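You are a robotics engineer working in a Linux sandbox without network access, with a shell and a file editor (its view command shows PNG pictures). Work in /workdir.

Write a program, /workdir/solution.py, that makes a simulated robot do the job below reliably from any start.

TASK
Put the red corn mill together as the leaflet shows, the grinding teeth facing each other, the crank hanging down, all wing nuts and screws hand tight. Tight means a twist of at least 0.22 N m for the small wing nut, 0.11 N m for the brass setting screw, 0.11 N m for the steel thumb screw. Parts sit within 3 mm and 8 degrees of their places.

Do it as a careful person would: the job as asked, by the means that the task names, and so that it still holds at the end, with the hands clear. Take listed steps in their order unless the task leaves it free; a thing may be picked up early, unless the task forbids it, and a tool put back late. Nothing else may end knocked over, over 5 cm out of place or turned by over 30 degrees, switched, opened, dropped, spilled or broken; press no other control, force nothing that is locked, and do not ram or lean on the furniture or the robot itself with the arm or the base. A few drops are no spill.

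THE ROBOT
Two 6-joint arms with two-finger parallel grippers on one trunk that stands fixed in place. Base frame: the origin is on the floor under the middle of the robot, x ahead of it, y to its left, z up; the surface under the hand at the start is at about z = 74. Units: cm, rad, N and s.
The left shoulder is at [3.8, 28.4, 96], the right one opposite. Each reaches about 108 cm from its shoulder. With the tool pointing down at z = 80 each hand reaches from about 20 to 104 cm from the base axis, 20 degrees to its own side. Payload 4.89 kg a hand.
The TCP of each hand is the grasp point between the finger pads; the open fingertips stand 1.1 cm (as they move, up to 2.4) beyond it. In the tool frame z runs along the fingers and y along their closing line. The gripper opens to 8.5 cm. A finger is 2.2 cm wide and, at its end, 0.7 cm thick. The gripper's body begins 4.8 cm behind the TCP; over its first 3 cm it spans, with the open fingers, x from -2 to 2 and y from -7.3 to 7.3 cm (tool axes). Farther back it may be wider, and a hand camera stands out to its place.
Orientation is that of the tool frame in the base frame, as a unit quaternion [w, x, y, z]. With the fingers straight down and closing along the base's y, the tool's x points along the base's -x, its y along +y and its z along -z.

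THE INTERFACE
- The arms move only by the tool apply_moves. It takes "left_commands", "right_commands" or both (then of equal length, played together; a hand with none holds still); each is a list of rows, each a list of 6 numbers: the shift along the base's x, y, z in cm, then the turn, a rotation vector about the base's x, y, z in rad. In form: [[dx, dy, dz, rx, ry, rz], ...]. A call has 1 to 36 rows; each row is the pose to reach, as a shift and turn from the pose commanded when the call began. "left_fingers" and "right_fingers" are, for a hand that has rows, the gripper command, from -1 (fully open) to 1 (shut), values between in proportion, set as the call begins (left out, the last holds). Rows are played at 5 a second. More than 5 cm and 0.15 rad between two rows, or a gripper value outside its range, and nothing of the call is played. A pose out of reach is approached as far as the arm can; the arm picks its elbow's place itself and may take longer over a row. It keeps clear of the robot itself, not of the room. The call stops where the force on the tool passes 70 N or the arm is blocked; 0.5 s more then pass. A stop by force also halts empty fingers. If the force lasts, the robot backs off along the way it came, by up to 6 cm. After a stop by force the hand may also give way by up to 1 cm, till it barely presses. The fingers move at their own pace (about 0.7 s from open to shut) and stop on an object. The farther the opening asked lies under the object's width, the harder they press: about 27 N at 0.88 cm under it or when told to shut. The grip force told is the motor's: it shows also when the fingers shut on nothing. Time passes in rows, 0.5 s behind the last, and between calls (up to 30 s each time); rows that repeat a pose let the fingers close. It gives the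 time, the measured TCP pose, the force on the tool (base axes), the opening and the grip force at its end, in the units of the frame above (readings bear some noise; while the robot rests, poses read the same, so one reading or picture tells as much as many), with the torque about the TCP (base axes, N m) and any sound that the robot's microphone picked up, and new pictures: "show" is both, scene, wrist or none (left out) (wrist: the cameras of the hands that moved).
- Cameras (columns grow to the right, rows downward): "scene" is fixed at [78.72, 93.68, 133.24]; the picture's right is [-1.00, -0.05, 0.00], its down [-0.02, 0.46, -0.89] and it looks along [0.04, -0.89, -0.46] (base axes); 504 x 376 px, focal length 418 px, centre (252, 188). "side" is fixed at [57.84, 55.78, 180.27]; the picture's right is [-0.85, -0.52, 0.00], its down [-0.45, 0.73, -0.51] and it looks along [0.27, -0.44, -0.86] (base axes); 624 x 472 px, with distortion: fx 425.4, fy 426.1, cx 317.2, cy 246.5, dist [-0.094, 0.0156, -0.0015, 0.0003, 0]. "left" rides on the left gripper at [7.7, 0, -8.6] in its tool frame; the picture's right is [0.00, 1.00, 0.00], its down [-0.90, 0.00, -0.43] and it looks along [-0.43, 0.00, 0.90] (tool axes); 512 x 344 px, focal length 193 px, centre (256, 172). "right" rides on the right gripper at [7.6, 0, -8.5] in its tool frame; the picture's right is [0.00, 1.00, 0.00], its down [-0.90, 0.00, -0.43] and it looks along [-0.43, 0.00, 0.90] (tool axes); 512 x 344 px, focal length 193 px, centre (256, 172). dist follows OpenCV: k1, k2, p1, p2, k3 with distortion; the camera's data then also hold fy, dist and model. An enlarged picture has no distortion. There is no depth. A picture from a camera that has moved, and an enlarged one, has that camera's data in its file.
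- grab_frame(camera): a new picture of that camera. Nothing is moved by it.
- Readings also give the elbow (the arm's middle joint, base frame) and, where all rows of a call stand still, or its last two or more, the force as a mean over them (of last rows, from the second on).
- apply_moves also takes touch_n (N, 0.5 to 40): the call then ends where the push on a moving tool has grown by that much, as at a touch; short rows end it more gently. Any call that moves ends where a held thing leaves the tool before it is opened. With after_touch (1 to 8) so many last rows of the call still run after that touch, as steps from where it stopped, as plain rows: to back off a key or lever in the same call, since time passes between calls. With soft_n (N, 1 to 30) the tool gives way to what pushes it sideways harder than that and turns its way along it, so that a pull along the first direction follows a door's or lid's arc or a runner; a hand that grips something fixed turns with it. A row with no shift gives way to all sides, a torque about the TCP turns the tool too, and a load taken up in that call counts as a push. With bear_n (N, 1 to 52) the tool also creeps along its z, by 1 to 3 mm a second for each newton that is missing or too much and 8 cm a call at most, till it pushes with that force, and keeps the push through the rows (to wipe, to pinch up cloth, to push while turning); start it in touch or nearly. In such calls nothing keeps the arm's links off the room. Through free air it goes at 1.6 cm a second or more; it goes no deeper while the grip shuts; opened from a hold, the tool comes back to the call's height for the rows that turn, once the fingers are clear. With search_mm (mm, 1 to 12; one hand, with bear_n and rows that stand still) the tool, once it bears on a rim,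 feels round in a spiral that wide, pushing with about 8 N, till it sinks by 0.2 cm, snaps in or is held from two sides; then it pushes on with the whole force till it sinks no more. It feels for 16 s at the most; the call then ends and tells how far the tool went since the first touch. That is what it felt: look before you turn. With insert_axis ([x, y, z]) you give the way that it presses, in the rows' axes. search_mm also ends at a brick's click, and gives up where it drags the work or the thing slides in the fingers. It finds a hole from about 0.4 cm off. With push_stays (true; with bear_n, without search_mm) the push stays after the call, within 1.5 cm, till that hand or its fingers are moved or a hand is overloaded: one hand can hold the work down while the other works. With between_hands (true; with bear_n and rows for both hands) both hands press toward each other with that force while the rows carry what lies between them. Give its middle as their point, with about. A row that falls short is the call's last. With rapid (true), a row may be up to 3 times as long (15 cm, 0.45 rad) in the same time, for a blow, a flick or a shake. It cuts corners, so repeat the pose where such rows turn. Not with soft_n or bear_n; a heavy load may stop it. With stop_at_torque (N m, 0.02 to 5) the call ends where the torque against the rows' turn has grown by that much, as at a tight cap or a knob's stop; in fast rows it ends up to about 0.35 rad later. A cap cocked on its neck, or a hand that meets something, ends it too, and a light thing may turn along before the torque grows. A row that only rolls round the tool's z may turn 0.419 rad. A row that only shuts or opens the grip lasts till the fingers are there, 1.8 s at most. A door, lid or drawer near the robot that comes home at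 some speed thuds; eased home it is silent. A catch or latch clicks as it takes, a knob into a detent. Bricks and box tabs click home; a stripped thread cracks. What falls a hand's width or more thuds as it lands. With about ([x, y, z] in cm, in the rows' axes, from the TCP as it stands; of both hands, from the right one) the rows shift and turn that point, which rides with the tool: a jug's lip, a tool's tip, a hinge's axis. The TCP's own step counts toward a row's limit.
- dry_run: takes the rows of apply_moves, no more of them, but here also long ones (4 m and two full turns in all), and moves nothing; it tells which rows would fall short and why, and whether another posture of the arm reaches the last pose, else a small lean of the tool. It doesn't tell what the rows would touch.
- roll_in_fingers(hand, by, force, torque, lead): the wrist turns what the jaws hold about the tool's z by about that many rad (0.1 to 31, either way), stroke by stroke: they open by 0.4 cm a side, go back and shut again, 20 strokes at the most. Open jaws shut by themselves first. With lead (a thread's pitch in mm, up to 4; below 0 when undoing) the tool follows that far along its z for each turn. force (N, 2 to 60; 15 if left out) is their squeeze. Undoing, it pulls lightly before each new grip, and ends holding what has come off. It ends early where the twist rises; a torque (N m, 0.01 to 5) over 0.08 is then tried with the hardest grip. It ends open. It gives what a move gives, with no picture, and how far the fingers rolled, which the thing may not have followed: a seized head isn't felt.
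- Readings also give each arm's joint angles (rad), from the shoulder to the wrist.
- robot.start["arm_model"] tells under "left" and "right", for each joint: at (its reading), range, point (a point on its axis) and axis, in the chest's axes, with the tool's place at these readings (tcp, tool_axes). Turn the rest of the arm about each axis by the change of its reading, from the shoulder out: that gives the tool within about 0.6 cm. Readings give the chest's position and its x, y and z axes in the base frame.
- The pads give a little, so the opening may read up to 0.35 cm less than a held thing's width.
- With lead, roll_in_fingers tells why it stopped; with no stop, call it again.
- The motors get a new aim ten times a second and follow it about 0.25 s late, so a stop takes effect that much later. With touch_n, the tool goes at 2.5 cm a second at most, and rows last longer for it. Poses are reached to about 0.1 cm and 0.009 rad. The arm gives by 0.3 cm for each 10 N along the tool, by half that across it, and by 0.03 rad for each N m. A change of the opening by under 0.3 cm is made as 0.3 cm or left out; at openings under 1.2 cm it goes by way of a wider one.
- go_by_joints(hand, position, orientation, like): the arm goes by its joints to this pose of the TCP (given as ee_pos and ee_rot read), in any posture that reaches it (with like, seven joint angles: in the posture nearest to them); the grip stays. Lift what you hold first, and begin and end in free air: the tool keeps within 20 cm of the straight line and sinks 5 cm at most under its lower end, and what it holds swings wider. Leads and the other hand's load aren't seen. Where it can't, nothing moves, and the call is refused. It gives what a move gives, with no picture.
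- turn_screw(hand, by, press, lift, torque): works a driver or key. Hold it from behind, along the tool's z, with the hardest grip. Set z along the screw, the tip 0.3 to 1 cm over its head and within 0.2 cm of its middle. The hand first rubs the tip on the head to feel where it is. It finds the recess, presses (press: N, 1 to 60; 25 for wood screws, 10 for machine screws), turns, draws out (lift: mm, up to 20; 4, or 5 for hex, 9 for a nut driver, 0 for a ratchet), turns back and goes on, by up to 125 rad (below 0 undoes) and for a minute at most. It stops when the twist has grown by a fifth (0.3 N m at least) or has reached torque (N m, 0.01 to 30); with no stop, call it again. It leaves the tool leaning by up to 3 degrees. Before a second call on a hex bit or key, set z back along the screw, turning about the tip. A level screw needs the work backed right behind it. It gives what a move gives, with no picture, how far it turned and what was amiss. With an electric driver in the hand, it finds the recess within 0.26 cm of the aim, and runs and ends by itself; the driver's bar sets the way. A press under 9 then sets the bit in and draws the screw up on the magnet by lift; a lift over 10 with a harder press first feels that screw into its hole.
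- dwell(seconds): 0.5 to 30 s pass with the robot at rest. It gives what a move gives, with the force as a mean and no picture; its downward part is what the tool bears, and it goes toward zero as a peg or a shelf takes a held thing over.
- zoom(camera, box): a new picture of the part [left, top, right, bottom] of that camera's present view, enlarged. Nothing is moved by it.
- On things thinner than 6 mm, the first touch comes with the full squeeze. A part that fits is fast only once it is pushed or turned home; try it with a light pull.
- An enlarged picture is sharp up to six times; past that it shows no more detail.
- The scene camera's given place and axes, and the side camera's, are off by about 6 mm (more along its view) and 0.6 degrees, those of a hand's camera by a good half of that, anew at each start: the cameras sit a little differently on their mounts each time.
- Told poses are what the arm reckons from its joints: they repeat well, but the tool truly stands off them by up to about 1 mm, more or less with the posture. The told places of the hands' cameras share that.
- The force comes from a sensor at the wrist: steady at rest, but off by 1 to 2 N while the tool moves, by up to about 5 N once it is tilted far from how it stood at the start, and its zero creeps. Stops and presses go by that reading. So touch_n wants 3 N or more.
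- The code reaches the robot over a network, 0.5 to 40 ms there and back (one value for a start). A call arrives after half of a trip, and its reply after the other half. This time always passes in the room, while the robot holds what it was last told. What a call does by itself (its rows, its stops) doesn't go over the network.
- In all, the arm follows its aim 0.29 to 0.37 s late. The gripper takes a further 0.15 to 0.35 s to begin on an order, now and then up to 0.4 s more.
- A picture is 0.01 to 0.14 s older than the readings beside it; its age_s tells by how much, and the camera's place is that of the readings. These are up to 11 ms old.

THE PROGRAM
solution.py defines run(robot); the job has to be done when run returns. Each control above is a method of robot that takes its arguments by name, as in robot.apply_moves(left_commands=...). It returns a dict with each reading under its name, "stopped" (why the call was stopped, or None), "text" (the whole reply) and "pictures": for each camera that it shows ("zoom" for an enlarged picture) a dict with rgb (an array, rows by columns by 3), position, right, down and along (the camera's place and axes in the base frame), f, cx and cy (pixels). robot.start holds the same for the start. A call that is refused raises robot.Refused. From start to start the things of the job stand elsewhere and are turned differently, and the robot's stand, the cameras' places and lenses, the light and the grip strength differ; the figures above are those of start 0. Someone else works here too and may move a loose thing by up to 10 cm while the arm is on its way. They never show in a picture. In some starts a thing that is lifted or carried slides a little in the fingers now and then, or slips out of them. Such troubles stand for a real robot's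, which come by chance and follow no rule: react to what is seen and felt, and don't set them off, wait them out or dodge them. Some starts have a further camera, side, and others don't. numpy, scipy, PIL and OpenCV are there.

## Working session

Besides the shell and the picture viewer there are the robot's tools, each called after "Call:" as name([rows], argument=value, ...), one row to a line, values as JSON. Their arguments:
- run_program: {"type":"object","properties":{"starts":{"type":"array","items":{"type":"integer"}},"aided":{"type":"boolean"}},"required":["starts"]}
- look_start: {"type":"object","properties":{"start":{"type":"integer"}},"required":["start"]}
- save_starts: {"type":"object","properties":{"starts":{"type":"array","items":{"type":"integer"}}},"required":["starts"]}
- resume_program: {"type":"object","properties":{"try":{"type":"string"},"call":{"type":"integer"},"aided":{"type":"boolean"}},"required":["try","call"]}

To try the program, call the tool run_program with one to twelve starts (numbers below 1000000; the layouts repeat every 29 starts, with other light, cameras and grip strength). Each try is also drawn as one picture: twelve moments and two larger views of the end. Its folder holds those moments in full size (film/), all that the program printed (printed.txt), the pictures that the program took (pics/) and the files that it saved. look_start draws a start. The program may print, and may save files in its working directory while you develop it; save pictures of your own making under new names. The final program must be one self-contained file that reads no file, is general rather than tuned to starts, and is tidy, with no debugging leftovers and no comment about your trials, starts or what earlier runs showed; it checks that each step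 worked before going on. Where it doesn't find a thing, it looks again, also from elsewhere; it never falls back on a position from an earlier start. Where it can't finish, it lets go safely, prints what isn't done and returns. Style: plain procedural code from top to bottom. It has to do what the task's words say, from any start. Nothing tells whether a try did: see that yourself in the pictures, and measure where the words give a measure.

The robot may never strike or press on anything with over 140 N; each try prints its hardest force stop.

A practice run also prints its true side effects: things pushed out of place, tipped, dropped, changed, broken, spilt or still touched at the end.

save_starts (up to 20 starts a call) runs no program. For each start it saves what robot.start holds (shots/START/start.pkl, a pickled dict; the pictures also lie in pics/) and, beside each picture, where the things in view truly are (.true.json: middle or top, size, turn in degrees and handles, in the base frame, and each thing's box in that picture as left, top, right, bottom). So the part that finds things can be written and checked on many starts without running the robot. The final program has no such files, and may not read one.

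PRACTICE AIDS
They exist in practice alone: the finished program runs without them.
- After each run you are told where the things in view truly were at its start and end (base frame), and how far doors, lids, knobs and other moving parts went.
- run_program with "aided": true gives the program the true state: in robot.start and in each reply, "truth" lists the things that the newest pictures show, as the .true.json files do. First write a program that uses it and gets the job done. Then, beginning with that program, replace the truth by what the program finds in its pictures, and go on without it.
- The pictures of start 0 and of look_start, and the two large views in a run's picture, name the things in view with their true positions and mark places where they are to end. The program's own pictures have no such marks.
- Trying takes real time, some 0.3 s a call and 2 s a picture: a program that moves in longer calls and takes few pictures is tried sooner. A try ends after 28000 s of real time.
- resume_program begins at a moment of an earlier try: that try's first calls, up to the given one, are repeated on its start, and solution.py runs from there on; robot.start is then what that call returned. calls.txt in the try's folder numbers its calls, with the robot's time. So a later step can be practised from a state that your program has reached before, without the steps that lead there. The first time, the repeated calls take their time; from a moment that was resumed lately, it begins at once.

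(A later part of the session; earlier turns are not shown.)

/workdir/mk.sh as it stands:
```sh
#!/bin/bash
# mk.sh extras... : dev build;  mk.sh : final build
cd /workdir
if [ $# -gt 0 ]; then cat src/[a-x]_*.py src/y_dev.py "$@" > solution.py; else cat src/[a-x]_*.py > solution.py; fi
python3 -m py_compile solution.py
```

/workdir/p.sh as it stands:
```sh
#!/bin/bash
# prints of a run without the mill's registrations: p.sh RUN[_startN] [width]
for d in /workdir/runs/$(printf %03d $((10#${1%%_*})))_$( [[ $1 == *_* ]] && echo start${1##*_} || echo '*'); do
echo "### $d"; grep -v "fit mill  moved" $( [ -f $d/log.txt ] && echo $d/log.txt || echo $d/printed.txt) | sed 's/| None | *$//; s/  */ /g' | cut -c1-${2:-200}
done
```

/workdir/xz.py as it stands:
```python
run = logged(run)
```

```bash
cd /workdir; ./p.sh 25 170 | head -230
```

```text
### /workdir/runs/025_start6
 #26 spot mill ['[85.4 0.6 90.5] [-0. -0. 0.] 0.45'] [0.45, 0.44, 0.35, 0.25, 0.24, 0.22, 0.17, 0.12]
 #26 fit mill at [85.5 -0.19 90.13] moved [ 0.06 -0.78 -0.33] 0.010 found [0.84 0.4 ] [1]
 #47 fit mill at [85.63 0.22 90.52] moved [ 0.21 -0.02 0.18] 0.008 found [0.83 0.5 ] [2]
 #47 fit mill at [85.62 0.21 90.49] moved [ 0.2 -0.03 0.15] 0.004 found [0.85 0.41] [3]
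 #47 fit mill at [85.53 0.44 90.54] moved [0.11 0.2 0.21] 0.005 found [0.82 0.42] [6]
 #47 fit mill at [85.56 0.42 90.54] moved [0.14 0.18 0.21] 0.003 found [0.88 0.41] [7]
 #47 fit mill at [85.56 0.37 90.63] moved [0.14 0.13 0.29] 0.007 found [0.85 0.33] [9]
 #47 spot hopper ['[ 71.4 -47. 74. ] [-0.01 -0. -0.04] 0.32'] [0.32, 0.2, 0.13, 0.13, 0.11, 0.11, 0.06, 0.06]
 #47 spot cover ['[101.3 -36.9 74. ] [-0. -0. -0.] 0.36'] [0.36, 0.23, 0.21, 0.1, 0.09, 0.09, 0.09, 0.09]
 #47 spot crank ['[ 79.8 -24.7 75.3] [-0.05 1.57 0.02] 0.49'] [0.49, 0.25, 0.2, 0.17, 0.16, 0.16, 0.15, 0.11]
 #47 spot auger ['[70.2 34.3 77.7] [-0. 0.02 0. ] 0.34'] [0.34, 0.22, 0.21, 0.14, 0.08, 0.06, 0.05, 0.05]
 #47 spot ring ['[80.5 35.2 79. ] [ 0. 0.02 -3.14] 0.39'] [0.39, 0.39, 0.39, 0.29, 0.27, 0.25, 0.2, 0.12]
 #47 spot disc ['[80.5 27.6 79. ] [-0. 0. -0.] 0.36'] [0.36, 0.26, 0.22, 0.18, 0.17, 0.11, 0.1, 0.08]
 #47 spot guard ['[70.5 3.5 77. ] [-0.03 -0. 0.01] 0.41'] [0.41, 0.3, 0.25, 0.21, 0.21, 0.16, 0.1, 0.0]
 #47 spot yoke ['[81.7 22.7 76. ] [-0.01 -0. 0.34] 0.44'] [0.44, 0.35, 0.32, 0.31, 0.3, 0.18, 0.16, 0.16]
 #47 spot collar ['[70.6 -0.3 74.9] [-0. -0. 0.] 0.42'] [0.42, 0.13, 0.09, 0.04, 0.0, 0.0, 0.0, 0.0]
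 #47 spot thimble ['[82.7 2.1 74.9] [-0. -0. -0.] 0.46'] [0.46, 0.17, 0.13, 0.0, 0.0, 0.0, 0.0, 0.0]
 #47 spot thumb screw ['[ 70.5 -14.6 75.1] [0. 0. 1.57] 0.36'] [0.36, 0.36, 0.19, 0.0, 0.0, 0.0, 0.0, 0.0]
 #47 spot setting screw ['[91.5 24.2 75.2] [0. 0. 1.57] 0.27'] [0.27, 0.27, 0.22, 0.21, 0.18, 0.17, 0.16, 0.16]
 #47 spot first wing nut ['[91.5 30.2 74.9] [0. 0. 1.57] 0.35'] [0.35, 0.35, 0.32, 0.32, 0.25, 0.24, 0.23, 0.22]
 #47 spot second wing nut ['[87.7 31.7 74.9] [ 0. -0. 1.56] 0.32'] [0.32, 0.32, 0.23, 0.23, 0.23, 0.2, 0.19, 0.17]
 #51 closest ring [80.5 34.5 79. ] [-0. 0. 0.]
 #51 fit ring at [80.54 34.54 79.01] moved [-0. 0. 0.] 0.000 found [0.87 0.89 0.51] [10]
 truth [([80.5, 34.9, 79.0], 90.0)]
== before ring at call 51 t=107.4 cpu=126
 #54 fit ring at [80.53 34.54 79. ] moved [-0.01 0. -0.01] 0.003 found [0.86 0.46] [12]
 #56 fit ring at [80.53 34.55 78.99] moved [-0. 0. -0.01] 0.003 found [0.87 0.93 0.51] [13]
 #58 fit ring at [80.53 34.55 79.01] moved [0.01 0. 0.02] 0.002 found [0.92 0.56] [14]
 #59 close left ring w=0.8 of 0.8 tries 2 grip [-3.5 0.4 4.5] [0. 2.48 0. ] z [ 0.61 -0. -0.79]
 #64 fit ring off seat [-0.01 2.26 0.01] [-0.004 -0.004 0.007] moved [0.04 0.03 0.05] 0.008 found [0.92 0.83 0.44] [16]
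 #67 fit ring off seat [ 0.03 1.31 -0.02] [-0.002 -0.005 -0.005] moved [0.03 0.02 0.05] 0.008 found [0.94 0.81 0.46] [18]
 #74 fit ring off seat [ 0.01 0.01 -0.11] [0.003 0.017 0.003] moved [-0.02 -0.04 -0.04] 0.009 found [0.96 0.91 0.53] [20]
== before auger at call 74 t=158.8 cpu=137
 #78 fit auger at [70.25 34.44 77.66] moved [ 0.03 0.1 -0.04] 0.005 found [0.9 0.42] [21]
 #80 fit auger at [70.24 34.38 77.72] moved [-0.01 -0.05 0.06] 0.016 found [0.92 0.87 0.4 ] [22]
 #82 fit auger at [70.22 34.38 77.73] moved [-0.02 -0.01 0. ] 0.015 found [0.89 0.39] [23]
 #83 close left auger w=3.95 of 3.98 tries 2 grip [ 0. -4.5 1. ] [ 2.01 2.01 -0.39] z [-0.04 -0.37 -0.93]
 #88 fit auger off seat [ 0.05 19.25 -0.03] [-0. 0.015 0.003] moved [ 0.01 -0.18 0.04] 0.015 found [0.76 0.81 0.35] [25]
 slid [-0.2 0. 0. ] [ 0.01 -0. -0.01]
 #92 fit auger off seat [ 0.05 19.44 -0.02] [0.001 0.018 0.003] moved [ 0. 0. -0.] 0.015 found [0.81 0.8 0.33] [27]
 #95 fit auger off seat [-0.04 18.27 -0.03] [-0.001 -0.005 -0.004] moved [0. 0. 0.] 0.011 found [0.8 0.83 0.36] [29]
 #99 fit auger off seat [ 0.09 11.97 -0. ] [-0.001 -0.005 -0.004] moved [0. 0.02 0.01] 0.012 found [0.82 0.81 0.36] [31]
 #105 fit auger off seat [-0. 6.66 -0.28] [-0.027 0.042 0.005] moved [ 0.07 0.14 -0.3 ] 0.055 found [0.86 0.86 0.37] [33]
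 #109 close left auger w=1.6 of 1.6 tries 0 grip [0. 2.7 1.3] [ 1.87 1.87 -0.59] z [-0.03 -0.6 -0.8 ]
 #116 fit auger off seat [ 0.03 0.07 -0.05] [ 0.001 -0.001 -0.001] moved [0.05 0.03 0.06] 0.004 found [0.84 0.8 0.43] [35]
== before disc at call 116 t=242.1 cpu=157
 #120 fit disc at [80.57 27.67 79.02] moved [ 0.04 0.07 -0.01] 0.001 found [0.89 0.46] [36]
 #122 fit disc at [80.54 27.67 79.03] moved [-0.03 -0. 0.01] 0.001 found [0.92 0.88 0.43] [37]
 #124 fit disc at [80.52 27.67 79.02] moved [-0.01 0. -0.01] 0.003 found [0.82 0.37] [38]
 #125 close left disc w=3.15 of 3.18 tries 2 grip [0. 2.9 1.2] [ 1.87 1.87 -0.59] z [-0. -0.57 -0.82]
 #130 fit disc off seat [ 0.04 4.8 -0.03] [ 0.006 -0.004 -0.003] moved [ 0.03 -0.12 0.05] 0.004 found [0.89 0.85 0.45] [40]
 #133 fit disc off seat [-0.01 3.8 0. ] [-0.004 -0.002 -0.003] moved [ 0.03 -0.12 0.04] 0.004 found [0.91 0.84 0.44] [42]
 #140 fit disc off seat [ 0.04 0.03 -0.09] [ 0.003 -0. 0.002] moved [ 0.02 -0.05 -0.05] 0.006 found [0.85 0.85 0.37] [44]
== before thimble at call 140 t=292.4 cpu=170
 #144 fit thimble at [82.79 2.19 74.99] moved [0.05 0.07 0.05] 0.005 found [0.97 0.5 ] [45]
 #146 fit thimble at [82.75 2.19 74.99] moved [-0.04 -0. 0. ] 0.008 found [0.97 0.98 0.55] [46]
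 #148 fit thimble at [82.74 2.17 74.98] moved [-0.01 -0.02 -0.01] 0.007 found [0.97 0.58] [47]
 #149 close left thimble w=2.01 of 2 tries 2 grip [0. 1.4 2.7] [ 1.76 1.76 -0.73] z [-0.01 -0.71 -0.7 ]
 #155 fit thimble off seat [ 0.01 2.7 -0. ] [ 0.001 -3.14 0.007] moved [-0.04 0.04 -0.09] 0.005 found [0.9 0.9 0.42] [49]
 #158 fit thimble off seat [ 0.03 1.68 -0.05] [-0.002 3.137 -0.003] moved [-0.03 0.03 -0.1 ] 0.007 found [0.88 0.92 0.43] [51]
 #165 fit thimble off seat [ 0.03 0.02 -0.11] [0.002 3.138 0.008] moved [ 0.01 0.01 -0.09] 0.007 found [0.91 0.89 0.48] [53]
== before yoke at call 165 t=348.1 cpu=182
 #170 fit yoke at [81.78 22.79 76.07] moved [0.03 0.04 0.03] 0.017 found [0.82 0.44] [54]
 #172 fit yoke at [81.76 22.82 76.09] moved [-0.01 0.03 0.02] 0.006 found [0.81 0.93 0.49] [55]
 #174 fit yoke at [81.76 22.81 76.03] moved [-0. -0.01 -0.06] 0.006 found [0.93 0.53] [56]
 #175 close left yoke w=1.41 of 1.41 tries 2 grip [-0.9 0.2 2.5] [0. 2.79 0. ] z [ 0.32 0.12 -0.94]
 #180 fit yoke off seat [-0. 3.07 0. ] [-0.004 0.004 0.002] moved [ 0.05 0.03 -0.03] 0.003 found [0.79 0.89 0.47] [58]
 #183 fit yoke off seat [-0.01 2.03 -0.03] [-0. -0.003 0.001] moved [ 0.05 0.02 -0.04] 0.003 found [0.82 0.87 0.48] [60]
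 #195 fit yoke off seat [-0.01 0.04 -0.06] [0.002 0.001 0.001] moved [-0.01 0.04 -0.06] 0.003 found [0.88 0.87 0.45] [62]
== before first at call 195 t=406.6 cpu=194
 #199 fit first wing nut at [91.54 30.3 74.95] moved [0.01 0.08 0. ] 0.003 found [0.89 0.49] [63]
 #201 fit first wing nut at [91.54 30.27 74.97] moved [-0. -0.04 0.02] 0.003 found [0.9 0.92 0.47] [64]
 #203 fit first wing nut at [91.53 30.27 74.93] moved [-0.01 0.01 -0.04] 0.001 found [0.95 0.59] [65]
 #204 close left first wing nut w=0.46 of 0.45 tries 2 grip [0. 0. 3.6] [3.14 0. 0. ] z [-0. 0. -1.]
 #210 fit first wing nut off seat [-0.06 2.11 -0.01] [ 0.013 0.006 -0.002] moved [-0.17 -0.03 0.02] 0.016 found [0.88 0.71 0.42] [67]
 slid [-0.2 0.1 0. ] [ 0.01 -0. -0.01]
 #214 fit first wing nut off seat [ 0.08 2.13 -0.03] [ 0.003 0. -0. ] moved [-0. 0.01 0. ] 0.003 found [0.88 0.7 0.41] [69]
 #217 fit first wing nut off seat [0.05 1.09 0. ] [ 0.004 -0.001 0. ] moved [ 0. 0. -0.] 0.002 found [0.89 0.59 0.4 ] [71]
 #228 fit first wing nut off seat [0.01 0.57 0.01] [-0. 3.128 0.006] moved [-0.06 0.01 -0. ] 0.010 found [0.95 0.94 0.53] [73]
 felt [0. 0. 0.2 0.24 0.26 0.28 0.31 0.35 0.39]
 #286 fit first wing nut off seat [0. 0.03 0.02] [-0.001 2.939 0.002] moved [0. 0.03 0.02] 0.014 found [0.97 0.9 0.57] [75]
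== before second at call 286 t=629.4 cpu=214
 #291 fit second wing nut at [87.69 31.78 74.93] moved [-0.01 0.06 0.01] 0.005 found [0.92 0.49] [76]
 #293 fit second wing nut at [87.68 31.74 74.95] moved [-0.01 -0.03 0.02] 0.002 found [0.92 0.89 0.5 ] [77]
 #295 fit second wing nut at [87.66 31.73 74.94] moved [-0.02 -0.01 -0.01] 0.002 found [0.92 0.6 ] [78]
 #296 close left second wing nut w=0.46 of 0.45 tries 2 grip [0. 0. 3.6] [3.14 0. 0. ] z [-0. -0. -1.]
 #302 fit second wing nut off seat [-0.05 2.15 0.01] [ 0.043 0.006 -0. ] moved [-0.15 -0.01 0.03] 0.008 found [0.81 0.7 0.39] [80]
 slid [-0.2 0. 0. ] [ 0. 0. -0.01]
 #306 fit second wing nut off seat [ 0.05 2.08 -0.09] [ 0.046 0.006 -0.002] moved [-0.02 -0.05 -0. ] 0.003 found [0.83 0.68 0.42] [82]
 #309 fit second wing nut off seat [-0.02 1.14 0.01] [ 0.045 0.008 -0.001] moved [-0.03 -0.06 -0. ] 0.003 found [0.82 0.71 0.42] [84]
 #320 fit second wing nut off seat [ 0.01 0.57 -0.01] [ 0.002 -3.133 -0.008] moved [-0. -0.04 0.06] 0.044 found [0.88 0.83 0.51] [86]
 felt [0. 0. 0.21 0.17 0.14 0.22 0.31 0.26 0.35 0.4 ]
 #383 fit second wing nut off seat [-0.01 0.02 -0. ] [ 0.003 -0.287 -0.001] moved [-0.01 0.02 -0. ] 0.011 found [0.97 0.89 0.58] [88]
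== before setting at call 383 t=871.9 cpu=239
 #388 fit setting screw at [91.46 24.31 75.23] moved [-0.05 0.14 0.07] 0.009 found [0.77 0.5 ] [89]
 #390 fit setting screw at [91.53 24.2 75.18] moved [ 0.07 -0.11 -0.06] 0.010 found [0.69 0.77 0.49] [90]
 #392 fit setting screw at [91.53 24.18 75.19] moved [-0. -0.02 0.02] 0.005 found [0.79 0.55] [91]
 #393 close left setting screw w=0.57 of 0.56 tries 2 grip [0. 0. 5.] [0. 3.14 0. ] z [-0.01 -0. -1. ]
 #398 fit setting screw off seat [ 0.05 3.18 -0.12] [0.007 2.769 0.016] moved [-0.04 -0.05 -0. ] 0.019 found [0.59 0.76 0.42] [93]
 #401 fit setting screw off seat [ 0.06 2.08 -0.01] [-0.005 2.77 0.008] moved [-0.01 -0.05 0.03] 0.016 found [0.54 0.71 0.42] [95]
 #412 fit setting screw off seat [-0.03 0.69 -0.07] [ 0.026 -0.361 -0.008] moved [-0.06 -0.02 -0.04] 0.033 found [0.48 0.75 0.48] [97]
 felt [0. 0. 0.12 0.12 0.16 0.14 0.18 0.18]
 #468 fit setting screw off seat [-0.03 -0.01 -0.03] [0.011 2.864 0.02 ] moved [-0.02 -0.04 0.03] 0.017 found [0.63 0.72 0.48] [99]
== before collar at call 468 t=1090.1 cpu=252
 #472 fit collar at [70.58 -0.29 75.04] moved [-0.06 0.02 0.1 ] 0.004 found [0.91 0.54] [100]
 #474 fit collar at [70.61 -0.29 75.06] moved [0.03 0. 0.02] 0.014 found [0.91 0.82 0.53] [101]
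 #476 fit collar at [70.64 -0.25 75.11] moved [0.03 0.04 0.05] 0.011 found [0.91 0.55] [102]
 #477 close right collar w=2.74 of 2.78 tries 2 grip [-0. -0.6 2.8] [-2.05 -2.05 -0.32] z [-0.01 0.3 -0.95]
 #483 fit collar off seat [-0.01 -5.14 -0.04] [0.014 3.137 0.002] moved [ 0.03 -0.09 -0.03] 0.006 found [0.85 0.86 0.53] [104]
 #486 fit collar off seat [ 0.03 -4.15 0.01] [-0.001 3.138 0.004] moved [ 0.04 -0.05 -0.02] 0.004 found [0.87 0.85 0.51] [106]
 #493 fit collar off seat [-0.02 -0.01 -0.09] [-0.002 3.136 0.013] moved [ 0.02 -0. -0.07] 0.013 found [0.97 0.86 0.61] [108]
== before crank at call 493 t=1143.6 cpu=262
 #497 fit crank at [ 79.7 -24.63 75.36] moved [-0.09 0.06 0.05] 0.014 found [0.88 0.46] [109]
 #499 fit crank at [ 79.72 -24.66 75.37] moved [ 0.02 -0.03 0.02] 0.004 found [0.85 0.9 0.48] [110]
 #501 fit crank at [ 79.73 -24.64 75.39] moved [0. 0.01 0.02] 0.009 found [0.88 0.55] [111]
 #502 close right crank w=0.8 of 0.8 tries 2 grip [-1.6 0. -4.3] [0. 1.99 0. ] z [-0.4 -0.02 -0.92]
 #507 fit crank off seat [-0.02 -4.21 0.06] [-0.004 0.007 -0.004] moved [ 0.01 -0.03 0.07] 0.008 found [0.85 0.84 0.47] [113]
 #510 fit crank off seat [-0.04 -3.33 -0.09] [-0.006 -0.005 -0.001] moved [ 0.03 -0.03 0.04] 0.006 found [0.83 0.82 0.47] [115]
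 #517 fit crank off seat [ 0.03 -0.01 -0.06] [ 0.041 -0.002 -0.002] moved [ 0.03 -0.08 -0.01] 0.032 found [0.84 0.91 0.47] [117]
== before thumb at call 517 t=1193.2 cpu=273
 #521 fit thumb screw at [ 70.49 -14.55 75.22] moved [-0.04 0. 0.07] 0.004 found [0.78 0.47] [118]
 #523 fit thumb screw at [ 70.5 -14.53 75.21] moved [ 0.01 0.01 -0. ] 0.002 found [0.78 0.76 0.48] [119]
 #525 fit thumb screw at [ 70.54 -14.52 75.21] moved [ 0.04 0.01 -0. ] 0.010 found [0.77 0.54] [120]
 #526 close right thumb screw w=0.57 of 0.56 tries 2 grip [0. 0. 5.] [3.14 0. 0. ] z [-0.01 0. -1. ]
 #532 fit thumb screw off seat [ 0.04 -0.18 3.02] [ 0.028 -0.008 -0.792] moved [ 0.09 -0.06 0.03] 0.031 found [0.69 0.42 0.41] [122]
 #535 fit thumb screw off seat [-0.05 0.01 2.07] [ 0.045 0.005 -0.798] moved [0.06 0.03 0.03] 0.020 found [0.69 0.57 0.43] [124]
 #546 fit thumb screw off seat [-0.02 -0.03 0.58] [ 0.017 -0.054 2.389] moved [ 0.05 -0.04 0.07] 0.025 found [0.74 0.71 0.47] [126]
 felt [0. 0. 0.01 0.03 0.15 0.17 0.18]
 #602 fit thumb screw off seat [-0.05 -0.01 0.01] [ 0.009 -0.06 2.464] moved [-0.08 0.02 0.08] 0.010 found [0.77 0.8 0.45] [128]
== before guard at call 602 t=1399.8 cpu=286
 #606 fit guard at [70.54 3.53 76.96] moved [-0. 0.08 -0.02] 0.022 found [0.86 0.48] [129]
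 #608 fit guard at [70.54 3.51 76.98] moved [ 0.01 -0.02 0.02] 0.001 found [0.87 0.8 0.44] [130]
 #610 fit guard at [70.53 3.5 77. ] moved [-0.02 -0.01 0.02] 0.003 found [0.75 0.45] [131]
 #611 close left guard w=1.22 of 1.05 tries 2 grip [0. 3.2 3.7] [ 2.03 2.03 -0.36] z [ 0. -0.38 -0.92]
 #616 fit guard off seat [ 0. -0.08 3.31] [ 0.003 -0.006 0.008] moved [ 0.03 -0.17 -0.03] 0.006 found [0.83 0.82 0.43] [133]
 slid [-0.2 0. 0.1] [-0.01 0. -0. ]
 #620 fit guard off seat [0.04 0.05 3.3 ] [ 0.003 -0.006 0.008] moved [-0. -0.01 -0.01] 0.000 found [0.8 0.83 0.43] [135]
 #623 fit guard off seat [-0.01 0.02 2.34] [-0.001 0.001 -0.001] moved [-0.01 -0. -0. ] 0.001 found [0.81 0.82 0.43] [137]
 #630 fit guard off seat [ 0.05 -0.02 0.05] [-0.041 0.008 -0.001] moved [0.04 0.05 0.06] 0.038 found [0.77 0.78 0.44] [139]
== before hopper at call 630 t=1453.2 cpu=302
 #634 fit hopper at [ 71.33 -46.87 74.08] moved [-0.07 0.12 0.03] 0.033 found [0.71 0.36] [140]
 #637 fit hopper at [ 71.37 -46.86 74.11] moved [0.04 0.01 0.03] 0.012 found [0.72 0.57 0.31] [141]
 #639 fit hopper at [ 71.33 -46.84 74.1 ] moved [-0.04 0.02 -0.01] 0.037 found [0.78 0.32] [142]
 #640 close right hopper w=0.49 of 0.35 tries 2 grip [-3. 5.2 11.7] [3.03 0.81 0. ] z [ 0.01 0. -1. ]
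 #645 fit hopper off seat [-0.21 0.04 3.2 ] [-0.004 0.016 1.588] moved [-0.17 -0.06 -0.1 ] 0.020 found [0.74 0.77 0.35] [144]
 #648 fit hopper off seat [ 0.03 -0.06 2.33] [-0.002 -0.002 1.566] moved [-0.16 -0.06 -0.11] 0.018 found [0.77 0.79 0.35] [146]
 #655 fit hopper off seat [0.01 0.05 0.08] [-0.004 -0.004 1.451] moved [-0.12 -0. -0.06] 0.116 found [0.83 0.76 0.33] [148]
== before cover at call 655 t=1505.1 cpu=311
 #659 fit cover at [101.21 -36.85 74.01] moved [-0.07 0.01 0.05] 0.028 found [0.85 0.38] [149]
 #661 fit cover at [101.24 -36.84 73.99] moved [ 0.02 0.01 -0.02] 0.004 found [0.85 0.82 0.35] [150]
 #663 fit cover at [101.25 -36.82 73.98] moved [ 0.01 0.01 -0.01] 0.045 found [0.77 0.37] [151]
 #664 close right cover w=2.55 of 2.5 tries 2 grip [-1.2 -0.7 4.5] [-0.66 2.46 0.21] z [ 0.49 0.29 -0.82]
 #670 fit cover off seat [-0.07 0.09 2.57] [-0.004 0. -0.641] moved [-0.03 -0.04 -0.02] 0.002 found [0.82 0.85 0.38] [153]
 #673 fit cover off seat [-0.08 0.03 1.58] [ 0.003 -0.006 -0.645] moved [-0.02 -0.04 -0.04] 0.005 found [0.86 0.86 0.38] [155]
 #680 fit cover off seat [-0.03 0.04 -0.02] [ 0.001 0.002 -0.596] moved [ 0.01 0.03 -0.04] 0.044 found [0.86 0.8 0.33] [157]
the mill is put together
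```

View /workdir/runs/025_start6/film.png

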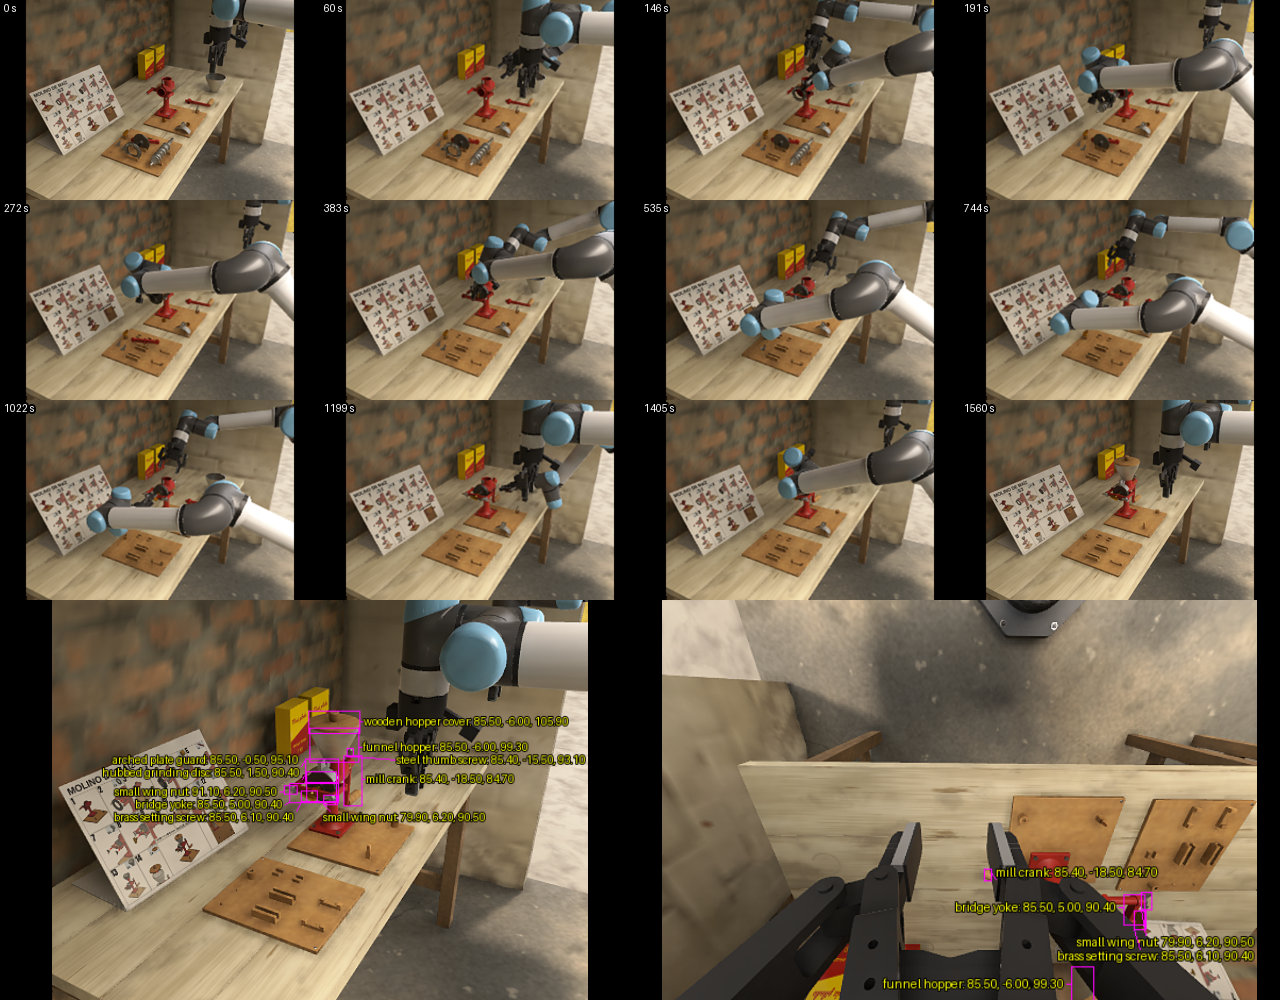

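```bash
cd /workdir; ./mk.sh
```

```text
(no output)
```

Call:
run_program(starts=[8])

```text
start 8: the program ran to its end; ended at 1529 s after 683 calls; force stops 0; side effects: none; picture: runs/026_start8/film.png
truly, at the start (base frame, cm): notched grinding ring middle [80.5, 34.9, 79.0], turned 90.0 degrees; feed auger middle [70.2, 27.4, 77.8], turned 0.0 degrees; hubbed grinding disc middle [80.5, 28.6, 79.1], turned 90.0 degrees; brass thrust thimble middle [81.8, 1.6, 75.8], turned -112.0 degrees; bridge yoke middle [84.0, 20.2, 76.1], turned 91.0 degrees; brass shaft collar middle [74.6, -0.7, 75.4], turned -102.0 degrees; mill crank middle [71.1, -25.8, 75.4], turned -107.0 degrees; arched plate guard middle [70.5, 5.0, 77.6], turned -90.0 degrees; funnel hopper middle [72.4, -47.5, 79.4], turned -108.0 degrees; wooden hopper cover middle [97.8, -31.4, 76.0], turned -57.0 degrees; small wing nut middle [90.0, 37.0, 75.9], turned -98.0 degrees; small wing nut middle [87.5, 26.1, 75.9], turned -94.0 degrees; brass setting screw middle [91.5, 24.2, 77.2], turned -90.0 degrees; steel thumb screw middle [70.5, -14.5, 77.2], turned -90.0 degrees
truly, at the end (base frame, cm): notched grinding ring middle [85.5, -0.1, 90.4], turned 0.0 degrees; feed auger middle [85.5, -6.6, 90.4], turned 179.0 degrees; hubbed grinding disc middle [85.5, 1.4, 90.4], turned 179.0 degrees; brass thrust thimble middle [85.5, 3.3, 90.4], turned 0.0 degrees; bridge yoke middle [85.5, 5.0, 90.4], turned -154.0 degrees; brass shaft collar middle [85.5, -13.8, 90.4], turned 180.0 degrees; mill crank middle [85.6, -18.5, 84.7], turned -92.0 degrees; arched plate guard middle [85.5, -0.5, 95.1], turned -90.0 degrees; funnel hopper middle [85.6, -6.0, 99.3], turned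 -17.0 degrees; wooden hopper cover middle [85.5, -6.0, 105.9], turned -118.0 degrees; small wing nut middle [79.9, 6.2, 90.5], turned -180.0 degrees; small wing nut middle [91.1, 6.2, 90.5], turned 0.0 degrees; brass setting screw middle [85.5, 6.1, 90.4], turned 180.0 degrees; steel thumb screw middle [85.4, -15.5, 93.1], turned -39.0 degrees
the mill is put together
```

```bash
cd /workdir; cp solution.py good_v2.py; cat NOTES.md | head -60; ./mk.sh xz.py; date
```

```text
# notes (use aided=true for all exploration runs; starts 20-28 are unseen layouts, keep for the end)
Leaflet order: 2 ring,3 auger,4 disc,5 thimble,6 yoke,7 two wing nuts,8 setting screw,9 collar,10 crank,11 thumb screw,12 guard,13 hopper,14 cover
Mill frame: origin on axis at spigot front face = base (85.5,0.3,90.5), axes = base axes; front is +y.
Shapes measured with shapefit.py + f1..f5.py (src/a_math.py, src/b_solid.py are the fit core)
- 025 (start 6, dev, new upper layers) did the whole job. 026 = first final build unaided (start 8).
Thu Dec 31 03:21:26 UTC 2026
```

Call:
run_program(starts=[3,9,10,11], aided=true)

```text
start 3: the program ran to its end; ended at 1613 s after 695 calls; force stops 0; side effects: none; picture: runs/027_start3/film.png
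truly, at the start (base frame, cm): notched grinding ring middle [80.5, 34.9, 79.0], turned 90.0 degrees; feed auger middle [70.2, 27.4, 77.8], turned 0.0 degrees; hubbed grinding disc middle [80.5, 28.6, 79.1], turned 90.0 degrees; brass thrust thimble middle [75.7, -12.5, 75.8], turned -86.0 degrees; bridge yoke middle [83.5, 18.5, 76.1], turned 103.0 degrees; brass shaft collar middle [77.6, -7.3, 75.4], turned -108.0 degrees; mill crank middle [72.7, -31.1, 75.4], turned -80.0 degrees; arched plate guard middle [70.5, 5.0, 77.6], turned -90.0 degrees; funnel hopper middle [74.4, -47.4, 79.4], turned -66.0 degrees; wooden hopper cover middle [92.4, -28.4, 76.0], turned -99.0 degrees; small wing nut middle [90.5, 36.7, 75.9], turned -95.0 degrees; small wing nut middle [87.9, 31.3, 75.9], turned -84.0 degrees; brass setting screw middle [91.5, 24.2, 77.2], turned -90.0 degrees; steel thumb screw middle [70.5, -14.5, 77.2], turned -90.0 degrees
truly, at the end (base frame, cm): notched grinding ring middle [85.5, -0.1, 90.4], turned 85.0 degrees; feed auger middle [85.5, -6.6, 90.4], turned 151.0 degrees; hubbed grinding disc middle [85.5, 1.4, 90.4], turned 153.0 degrees; brass thrust thimble middle [85.5, 3.3, 90.4], turned -180.0 degrees; bridge yoke middle [85.5, 5.0, 90.4], turned -145.0 degrees; brass shaft collar middle [85.5, -13.8, 90.4], turned 180.0 degrees; mill crank middle [85.4, -18.5, 84.7], turned -92.0 degrees; arched plate guard middle [85.5, -0.5, 95.1], turned -90.0 degrees; funnel hopper middle [85.5, -6.0, 99.3], turned -36.0 degrees; wooden hopper cover middle [85.5, -5.9, 105.9], turned 173.0 degrees; small wing nut middle [79.9, 6.2, 90.5], turned 180.0 degrees; small wing nut middle [91.1, 6.2, 90.5], turned 0.0 degrees; brass setting screw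 middle [85.5, 6.1, 90.4], turned 0.0 degrees; steel thumb screw middle [85.5, -15.5, 93.1], turned -40.0 degrees
setback: a part has slipped out of the fingers
the mill is put together

start 9: the program ran to its end; ended at 1726 s after 732 calls; force stops 0; side effects: none; picture: runs/027_start9/film.png
truly, at the start (base frame, cm): notched grinding ring middle [80.5, 34.9, 79.0], turned 90.0 degrees; feed auger middle [70.2, 27.4, 77.8], turned 0.0 degrees; hubbed grinding disc middle [80.5, 28.6, 79.1], turned 90.0 degrees; brass thrust thimble middle [74.0, -2.1, 75.8], turned -91.0 degrees; bridge yoke middle [84.0, 20.2, 76.1], turned 91.0 degrees; brass shaft collar middle [77.9, -9.6, 75.4], turned -118.0 degrees; mill crank middle [71.8, -26.3, 75.4], turned -99.0 degrees; arched plate guard middle [70.5, 5.0, 77.6], turned -90.0 degrees; funnel hopper middle [72.3, -45.8, 79.4], turned -113.0 degrees; wooden hopper cover middle [101.9, -27.1, 76.0], turned -84.0 degrees; small wing nut middle [87.3, 30.4, 75.9], turned -92.0 degrees; small wing nut middle [90.6, 33.4, 75.9], turned -90.0 degrees; brass setting screw middle [91.5, 24.2, 77.2], turned -90.0 degrees; steel thumb screw middle [70.5, -14.5, 77.2], turned -90.0 degrees
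truly, at the end (base frame, cm): notched grinding ring middle [85.5, -0.1, 90.4], turned 0.0 degrees; feed auger middle [85.5, -6.5, 90.4], turned 4.0 degrees; hubbed grinding disc middle [85.5, 1.5, 90.4], turned 4.0 degrees; brass thrust thimble middle [85.5, 3.3, 90.4], turned 0.0 degrees; bridge yoke middle [85.5, 5.0, 90.4], turned -152.0 degrees; brass shaft collar middle [85.5, -13.8, 90.4], turned 180.0 degrees; mill crank middle [85.2, -18.6, 84.7], turned -93.0 degrees; arched plate guard middle [85.5, -0.5, 95.1], turned -90.0 degrees; funnel hopper middle [85.5, -6.0, 99.3], turned -69.0 degrees; wooden hopper cover middle [85.4, -6.0, 105.9], turned -116.0 degrees; small wing nut middle [79.9, 6.2, 90.5], turned 0.0 degrees; small wing nut middle [91.1, 6.2, 90.5], turned 0.0 degrees; brass setting screw middle [85.5, 6.1, 90.4], turned 0.0 degrees; steel thumb screw middle [85.5, -15.5, 93.1], turned -47.0 degrees
setback: the auger is not where it was
setback: the thumb screw is not home
setback: the hopper is not where it was
the mill is put together

start 10: the program ran to its end; ended at 638 s after 290 calls; force stops 0; side effects: none; picture: runs/027_start10/film.png
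truly, at the start (base frame, cm): notched grinding ring middle [80.5, 34.9, 79.0], turned 90.0 degrees; feed auger middle [70.2, 27.4, 77.8], turned 0.0 degrees; hubbed grinding disc middle [80.5, 28.6, 79.1], turned 90.0 degrees; brass thrust thimble middle [73.4, -2.9, 75.8], turned -101.0 degrees; bridge yoke middle [84.0, 20.2, 76.1], turned 91.0 degrees; brass shaft collar middle [78.7, -8.0, 75.4], turned -79.0 degrees; mill crank middle [71.4, -30.8, 75.4], turned -109.0 degrees; arched plate guard middle [70.5, 5.0, 77.6], turned -90.0 degrees; funnel hopper middle [70.9, -47.3, 79.4], turned -91.0 degrees; wooden hopper cover middle [95.4, -41.3, 76.0], turned -88.0 degrees; small wing nut middle [91.2, 37.5, 76.0], turned -89.0 degrees; small wing nut middle [88.0, 28.9, 75.9], turned -78.0 degrees; brass setting screw middle [91.5, 24.2, 77.2], turned -90.0 degrees; steel thumb screw middle [70.5, -14.5, 77.2], turned -90.0 degrees
truly, at the end (base frame, cm): notched grinding ring middle [92.6, 45.0, 78.1], turned 0.0 degrees; feed auger middle [70.2, 27.4, 77.8], turned 0.0 degrees; hubbed grinding disc middle [80.5, 28.6, 79.1], turned 90.0 degrees; brass thrust thimble middle [73.4, -2.9, 75.8], turned -101.0 degrees; bridge yoke middle [84.0, 20.2, 76.1], turned 91.0 degrees; brass shaft collar middle [78.7, -8.0, 75.4], turned -79.0 degrees; mill crank middle [71.4, -30.8, 75.4], turned -109.0 degrees; arched plate guard middle [70.5, 5.0, 77.6], turned -90.0 degrees; funnel hopper middle [70.9, -47.3, 79.4], turned -91.0 degrees; wooden hopper cover middle [95.4, -41.3, 76.0], turned -88.0 degrees; small wing nut middle [91.2, 37.5, 76.0], turned -89.0 degrees; small wing nut middle [88.0, 28.9, 75.9], turned -78.0 degrees; brass setting screw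 middle [91.5, 24.2, 77.2], turned -90.0 degrees; steel thumb screw middle [70.5, -14.5, 77.2], turned -90.0 degrees
setback: there is no free way for the left hand
setback: there is no free way for the left hand
setback: there is no free way for the left hand
setback: there is no free way for the left hand
setback: there is no free way for the left hand
not put on: ring, auger, disc, thimble, yoke, first wing nut, second wing nut, setting screw, collar, crank, thumb screw, guard, hopper, cover

start 11: the program ran to its end; ended at 1613 s after 710 calls; force stops 0; side effects: none; picture: runs/027_start11/film.png
truly, at the start (base frame, cm): notched grinding ring middle [80.5, 34.9, 79.0], turned 90.0 degrees; feed auger middle [70.2, 27.4, 77.8], turned 0.0 degrees; hubbed grinding disc middle [80.5, 28.6, 79.1], turned 90.0 degrees; brass thrust thimble middle [76.9, -3.8, 75.8], turned -123.0 degrees; bridge yoke middle [80.8, 22.0, 76.1], turned 95.0 degrees; brass shaft collar middle [71.6, -4.9, 75.4], turned -106.0 degrees; mill crank middle [71.9, -28.8, 75.4], turned -88.0 degrees; arched plate guard middle [70.5, 5.0, 77.6], turned -90.0 degrees; funnel hopper middle [71.9, -47.5, 79.4], turned -79.0 degrees; wooden hopper cover middle [96.5, -35.1, 76.0], turned -99.0 degrees; small wing nut middle [90.2, 36.8, 75.9], turned -74.0 degrees; small wing nut middle [87.4, 28.4, 75.9], turned -109.0 degrees; brass setting screw middle [91.5, 24.2, 77.2], turned -90.0 degrees; steel thumb screw middle [70.5, -14.5, 77.2], turned -90.0 degrees
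truly, at the end (base frame, cm): notched grinding ring middle [85.5, -0.1, 90.4], turned 179.0 degrees; feed auger middle [85.5, -6.6, 90.4], turned 177.0 degrees; hubbed grinding disc middle [85.5, 1.4, 90.4], turned 177.0 degrees; brass thrust thimble middle [85.5, 3.3, 90.4], turned 0.0 degrees; bridge yoke middle [85.5, 5.0, 90.4], turned -139.0 degrees; brass shaft collar middle [85.5, -13.8, 90.4], turned 0.0 degrees; mill crank middle [85.4, -18.6, 84.7], turned -92.0 degrees; arched plate guard middle [85.5, -0.5, 95.1], turned -90.0 degrees; funnel hopper middle [85.5, -6.0, 99.3], turned 8.0 degrees; wooden hopper cover middle [85.4, -6.0, 105.9], turned -127.0 degrees; small wing nut middle [91.1, 6.2, 90.5], turned 0.0 degrees; small wing nut middle [79.9, 6.2, 90.5], turned 0.0 degrees; brass setting screw middle [85.5, 6.1, 90.4], turned 0.0 degrees; steel thumb screw middle [85.4, -15.5, 93.1], turned -40.0 degrees
setback: the setting screw does not meet its thread
the mill is put together
```

```bash
cd /workdir; ./p.sh 27_10 220 | sed -n '22,120p'
```

```text
 #51 fit ring at [80.56 34.51 79.08] moved [0. 0. 0.] 0.000 found [0.83 0.94 0.43] [10]
 truth [([80.5, 34.9, 79.0], 90.0)]
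== before ring at call 51 t=107.7 cpu=145
 #54 fit ring at [80.5 34.52 79.01] moved [-0.06 0.02 -0.06] 0.004 found [0.83 0.42] [12]
 #56 fit ring at [80.5 34.52 79.01] moved [ 0. 0. -0.] 0.003 found [0.83 0.93 0.46] [13]
 #58 fit ring at [80.52 34.53 79.03] moved [0.01 0. 0.02] 0.003 found [0.97 0.52] [14]
 #59 close left ring w=0.8 of 0.8 tries 0 grip [-2.1 0.4 -3. ] [ 0. -0.52 0. ] z [ 0.04 -0.01 -1. ]
 #66 fit ring off seat [-13.42 1.54 8.23] [ 1.423 -0.811 0.787] moved [-0.08 -0.04 -0.08] 0.016 found [0.94 0.91 0.46] [15]
 #69 fit ring off seat [-13.4 1.59 8.25] [ 1.418 -0.804 0.794] moved [-0.07 0.01 -0.06] 0.007 found [0.94 0.95 0.46] [17]
 #71 close right ring w=0.8 of 0.8 tries 0 grip [0.8 0.4 4.6] [-0. -2.62 -0. ] z [-0.25 0.87 -0.43]
 #81 fit ring off seat [-15.47 -0.25 3.63] [-0.08 0.301 -1.566] moved [ 0.06 0.02 -0.06] 0.028 found [0.79 0.57 0.38] [19]
 #84 fit ring off seat [-15.48 -0.23 3.64] [ 0.021 0.405 -1.575] moved [ 0.06 0.04 -0.06] 0.138 found [0.7 0.64 0.37] [21]
 slid [-0.6 -0. -0.1] [-0.01 0.14 -0.02]
setback: the ring has slid in the fingers
== before trouble84 at call 84 t=189.6 cpu=163
 truth [([70.3, -0.7, 94.1], -126.0)]
 #93 fit ring at [ 61.17 0.25 111.25] moved [0.01 0.04 0.17] 0.045 found [0.73 0.9 0.4 ] [23]
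 #96 fit ring at [ 61.22 0.18 111.24] moved [ 0.06 -0.03 0.16] 0.036 found [0.88 0.88 0.45] [25]
 #98 close left ring w=0.8 of 0.8 tries 0 grip [-3.7 0.4 -1.5] [0. 0.26 0. ] z [ 0.49 -0.87 -0.02]
 #109 fit ring at [ 61.83 0.52 111.94] moved [-0.05 0.01 -0.07] 0.010 found [0.9 0.83 0.44] [27]
 #112 fit ring at [ 61.83 0.52 111.93] moved [-0.06 0.02 -0.08] 0.013 found [0.93 0.86 0.48] [29]
 #114 close right ring w=0.8 of 0.8 tries 0 grip [0.8 0.4 4.6] [-0. -2.62 -0. ] z [-0.33 0.94 -0.07]
 #124 fit ring off seat [-15.51 -0.32 3.74] [-0.114 0.306 -1.579] moved [-0.01 -0. -0.01] 0.013 found [0.79 0.66 0.35] [31]
 #127 fit ring off seat [-15.53 -0.3 3.73] [ 0.138 0.557 -1.596] moved [-0.03 0.01 -0.03] 0.309 found [0.88 0.66 0.37] [33]
 slid [-1.4 -0. -0.3] [-0. 0.31 0. ]
setback: the ring has slid in the fingers
== before trouble127 at call 127 t=277.6 cpu=174
 truth [([70.3, -0.8, 94.2], -117.0)]
 #136 fit ring at [ 66.16 0.11 110. ] moved [-0.01 0.03 -0.01] 0.006 found [0.67 0.87 0.32] [35]
 #139 fit ring at [ 66.18 0.09 110.01] moved [ 0.02 0.02 -0.01] 0.002 found [0.68 0.85 0.34] [37]
 #141 close left ring w=0.8 of 0.8 tries 0 grip [-3.7 0.4 -1.5] [0. 0.26 0. ] z [-0.42 -0.91 0. ]
 #152 fit ring at [ 62.21 0.28 111.79] moved [ 0.33 -0.26 -0.22] 0.056 found [0.88 0.86 0.46] [39]
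 slid [-0.1 0.1 0.2] [-0.01 -0.06 -0. ]
 #155 fit ring at [ 62.21 0.27 111.78] moved [-0.01 0.01 -0.01] 0.003 found [0.94 0.9 0.46] [41]
 #157 close right ring w=0.8 of 0.8 tries 0 grip [0.8 0.4 4.6] [-0. -2.62 -0. ] z [-0.38 0.92 -0.04]
 #167 fit ring off seat [-15.51 -0.33 3.73] [-0.55 -0.149 -1.476] moved [-0.01 0.01 0.01] 0.581 found [0.78 0.62 0.35] [43]
 slid [ 2.2 -0. 1.6] [-0.01 -0.58 0. ]
 #170 fit ring off seat [-15.5 -0.31 3.81] [-0.547 -0.145 -1.473] moved [0.02 0.02 0.08] 0.006 found [0.86 0.64 0.38] [45]
 #172 close left ring w=0.8 of 0.8 tries 2 grip [-4.1 0.4 4.1] [0. 2.36 0. ] z [-0.09 -0.95 -0.31]
setback: there is no free way for the left hand
== before trouble177 at call 177 t=390.6 cpu=187
 truth [([70.3, -0.8, 94.2], -103.0)]
setback: there is no free way for the left hand
== before trouble179 at call 179 t=396.7 cpu=190
 truth [([70.3, -0.8, 94.2], -103.0)]
 #187 fit ring at [ 61.32 -1.49 109.39] moved [0.01 0.04 0.03] 0.004 found [0.91 0.64 0.4 ] [47]
 #190 fit ring at [ 61.19 -1.53 109.34] moved [-0.13 -0.01 -0.02] 0.011 found [0.94 0.68 0.37] [49]
 #192 close right ring w=0.8 of 0.8 tries 0 grip [-1.8 0.4 -2.7] [ 0. -0.79 0. ] z [0.45 0.9 0. ]
 #202 fit ring at [ 61.11 -1.28 110.08] moved [ 0.04 0.08 -0.04] 0.006 found [0.66 0.89 0.36] [51]
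 #205 fit ring at [ 61.14 -1.28 110.1 ] moved [ 0.07 0.08 -0.03] 0.014 found [0.67 0.89 0.32] [53]
 #207 close left ring w=0.8 of 0.8 tries 2 grip [-3.5 0.4 4.5] [0. 2.48 0. ] z [-0.38 -0.92 0. ]
setback: there is no free way for the left hand
== before trouble212 at call 212 t=465.4 cpu=199
 truth [([61.1, -1.2, 110.5], -97.0)]
setback: there is no free way for the left hand
== before trouble214 at call 214 t=473.4 cpu=204
 truth [([61.1, -1.2, 110.5], -97.0)]
 #222 fit ring at [ 66.42 -1.51 110.92] moved [ 0.13 0.15 -0.06] 0.022 found [0.9 0.79 0.38] [55]
 #225 fit ring at [ 66.54 -1.54 110.91] moved [ 0.24 0.13 -0.07] 0.038 found [0.81 0.81 0.39] [57]
 #227 close right ring w=0.8 of 0.8 tries 0 grip [-2.5 0.4 -1.3] [ 0. -0.52 -0. ] z [-0.41 0.91 0.01]
 #237 fit ring at [ 66.14 -1.78 110.94] moved [-0.16 -0.04 0.09] 0.012 found [0.92 0.74 0.42] [59]
 slid [-0.2 -0.1 0. ] [0.01 0.01 0. ]
 #240 fit ring at [ 66.15 -1.78 110.94] moved [0.01 0. 0. ] 0.003 found [0.93 0.83 0.43] [61]
 #242 close left ring w=0.8 of 0.8 tries 2 grip [-3.5 0.4 4.5] [0. 2.48 0. ] z [ 0.5 -0.87 -0.01]
setback: there is no free way for the left hand
== before trouble247 at call 247 t=541.5 cpu=212
 truth [([66.2, -1.7, 110.5], -75.0)]
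setback: there is no free way for the left hand
== before trouble249 at call 249 t=548.2 cpu=216
 truth [([66.2, -1.7, 110.5], -75.0)]
 #256 fit ring at [ 66.34 -1.9 110.94] moved [ 0.06 -0.16 -0.08] 0.014 found [0.91 0.77 0.38] [63]
 slid [-0. 0. 0.2] [-0.01 0.01 -0. ]
 #259 fit ring at [ 66.3 -1.84 110.92] moved [-0.04 0.07 -0.01] 0.005 found [0.88 0.79 0.4 ] [65]
 #261 close right ring w=0.8 of 0.8 tries 0 grip [-2.5 0.4 -1.3] [ 0. -0.52 -0. ] z [-0.37 0.93 0.02]
 #271 fit ring at [ 66.15 -1.78 110.95] moved [-0.08 -0.03 0.1 ] 0.012 found [0.88 0.81 0.42] [67]
 #274 fit ring at [ 66.19 -1.79 110.95] moved [-0.05 -0.03 0.09] 0.012 found [0.88 0.8 0.42] [69]
 #276 close left ring w=0.8 of 0.8 tries 2 grip [-3.5 0.4 4.5] [0. 2.48 0. ] z [ 0.49 -0.87 -0.01]
setback: there is no free way for the left hand
== before trouble281 at call 281 t=612.1 cpu=224
 truth [([66.2, -1.7, 110.5], -74.0)]
setback: there is no free way for the left hand
== before trouble283 at call 283 t=618.8 cpu=227
not put on: ring, auger, disc, thimble, yoke, first wing nut, second wing nut, setting screw, collar, crank, thumb screw, guard, hopper, cover
```

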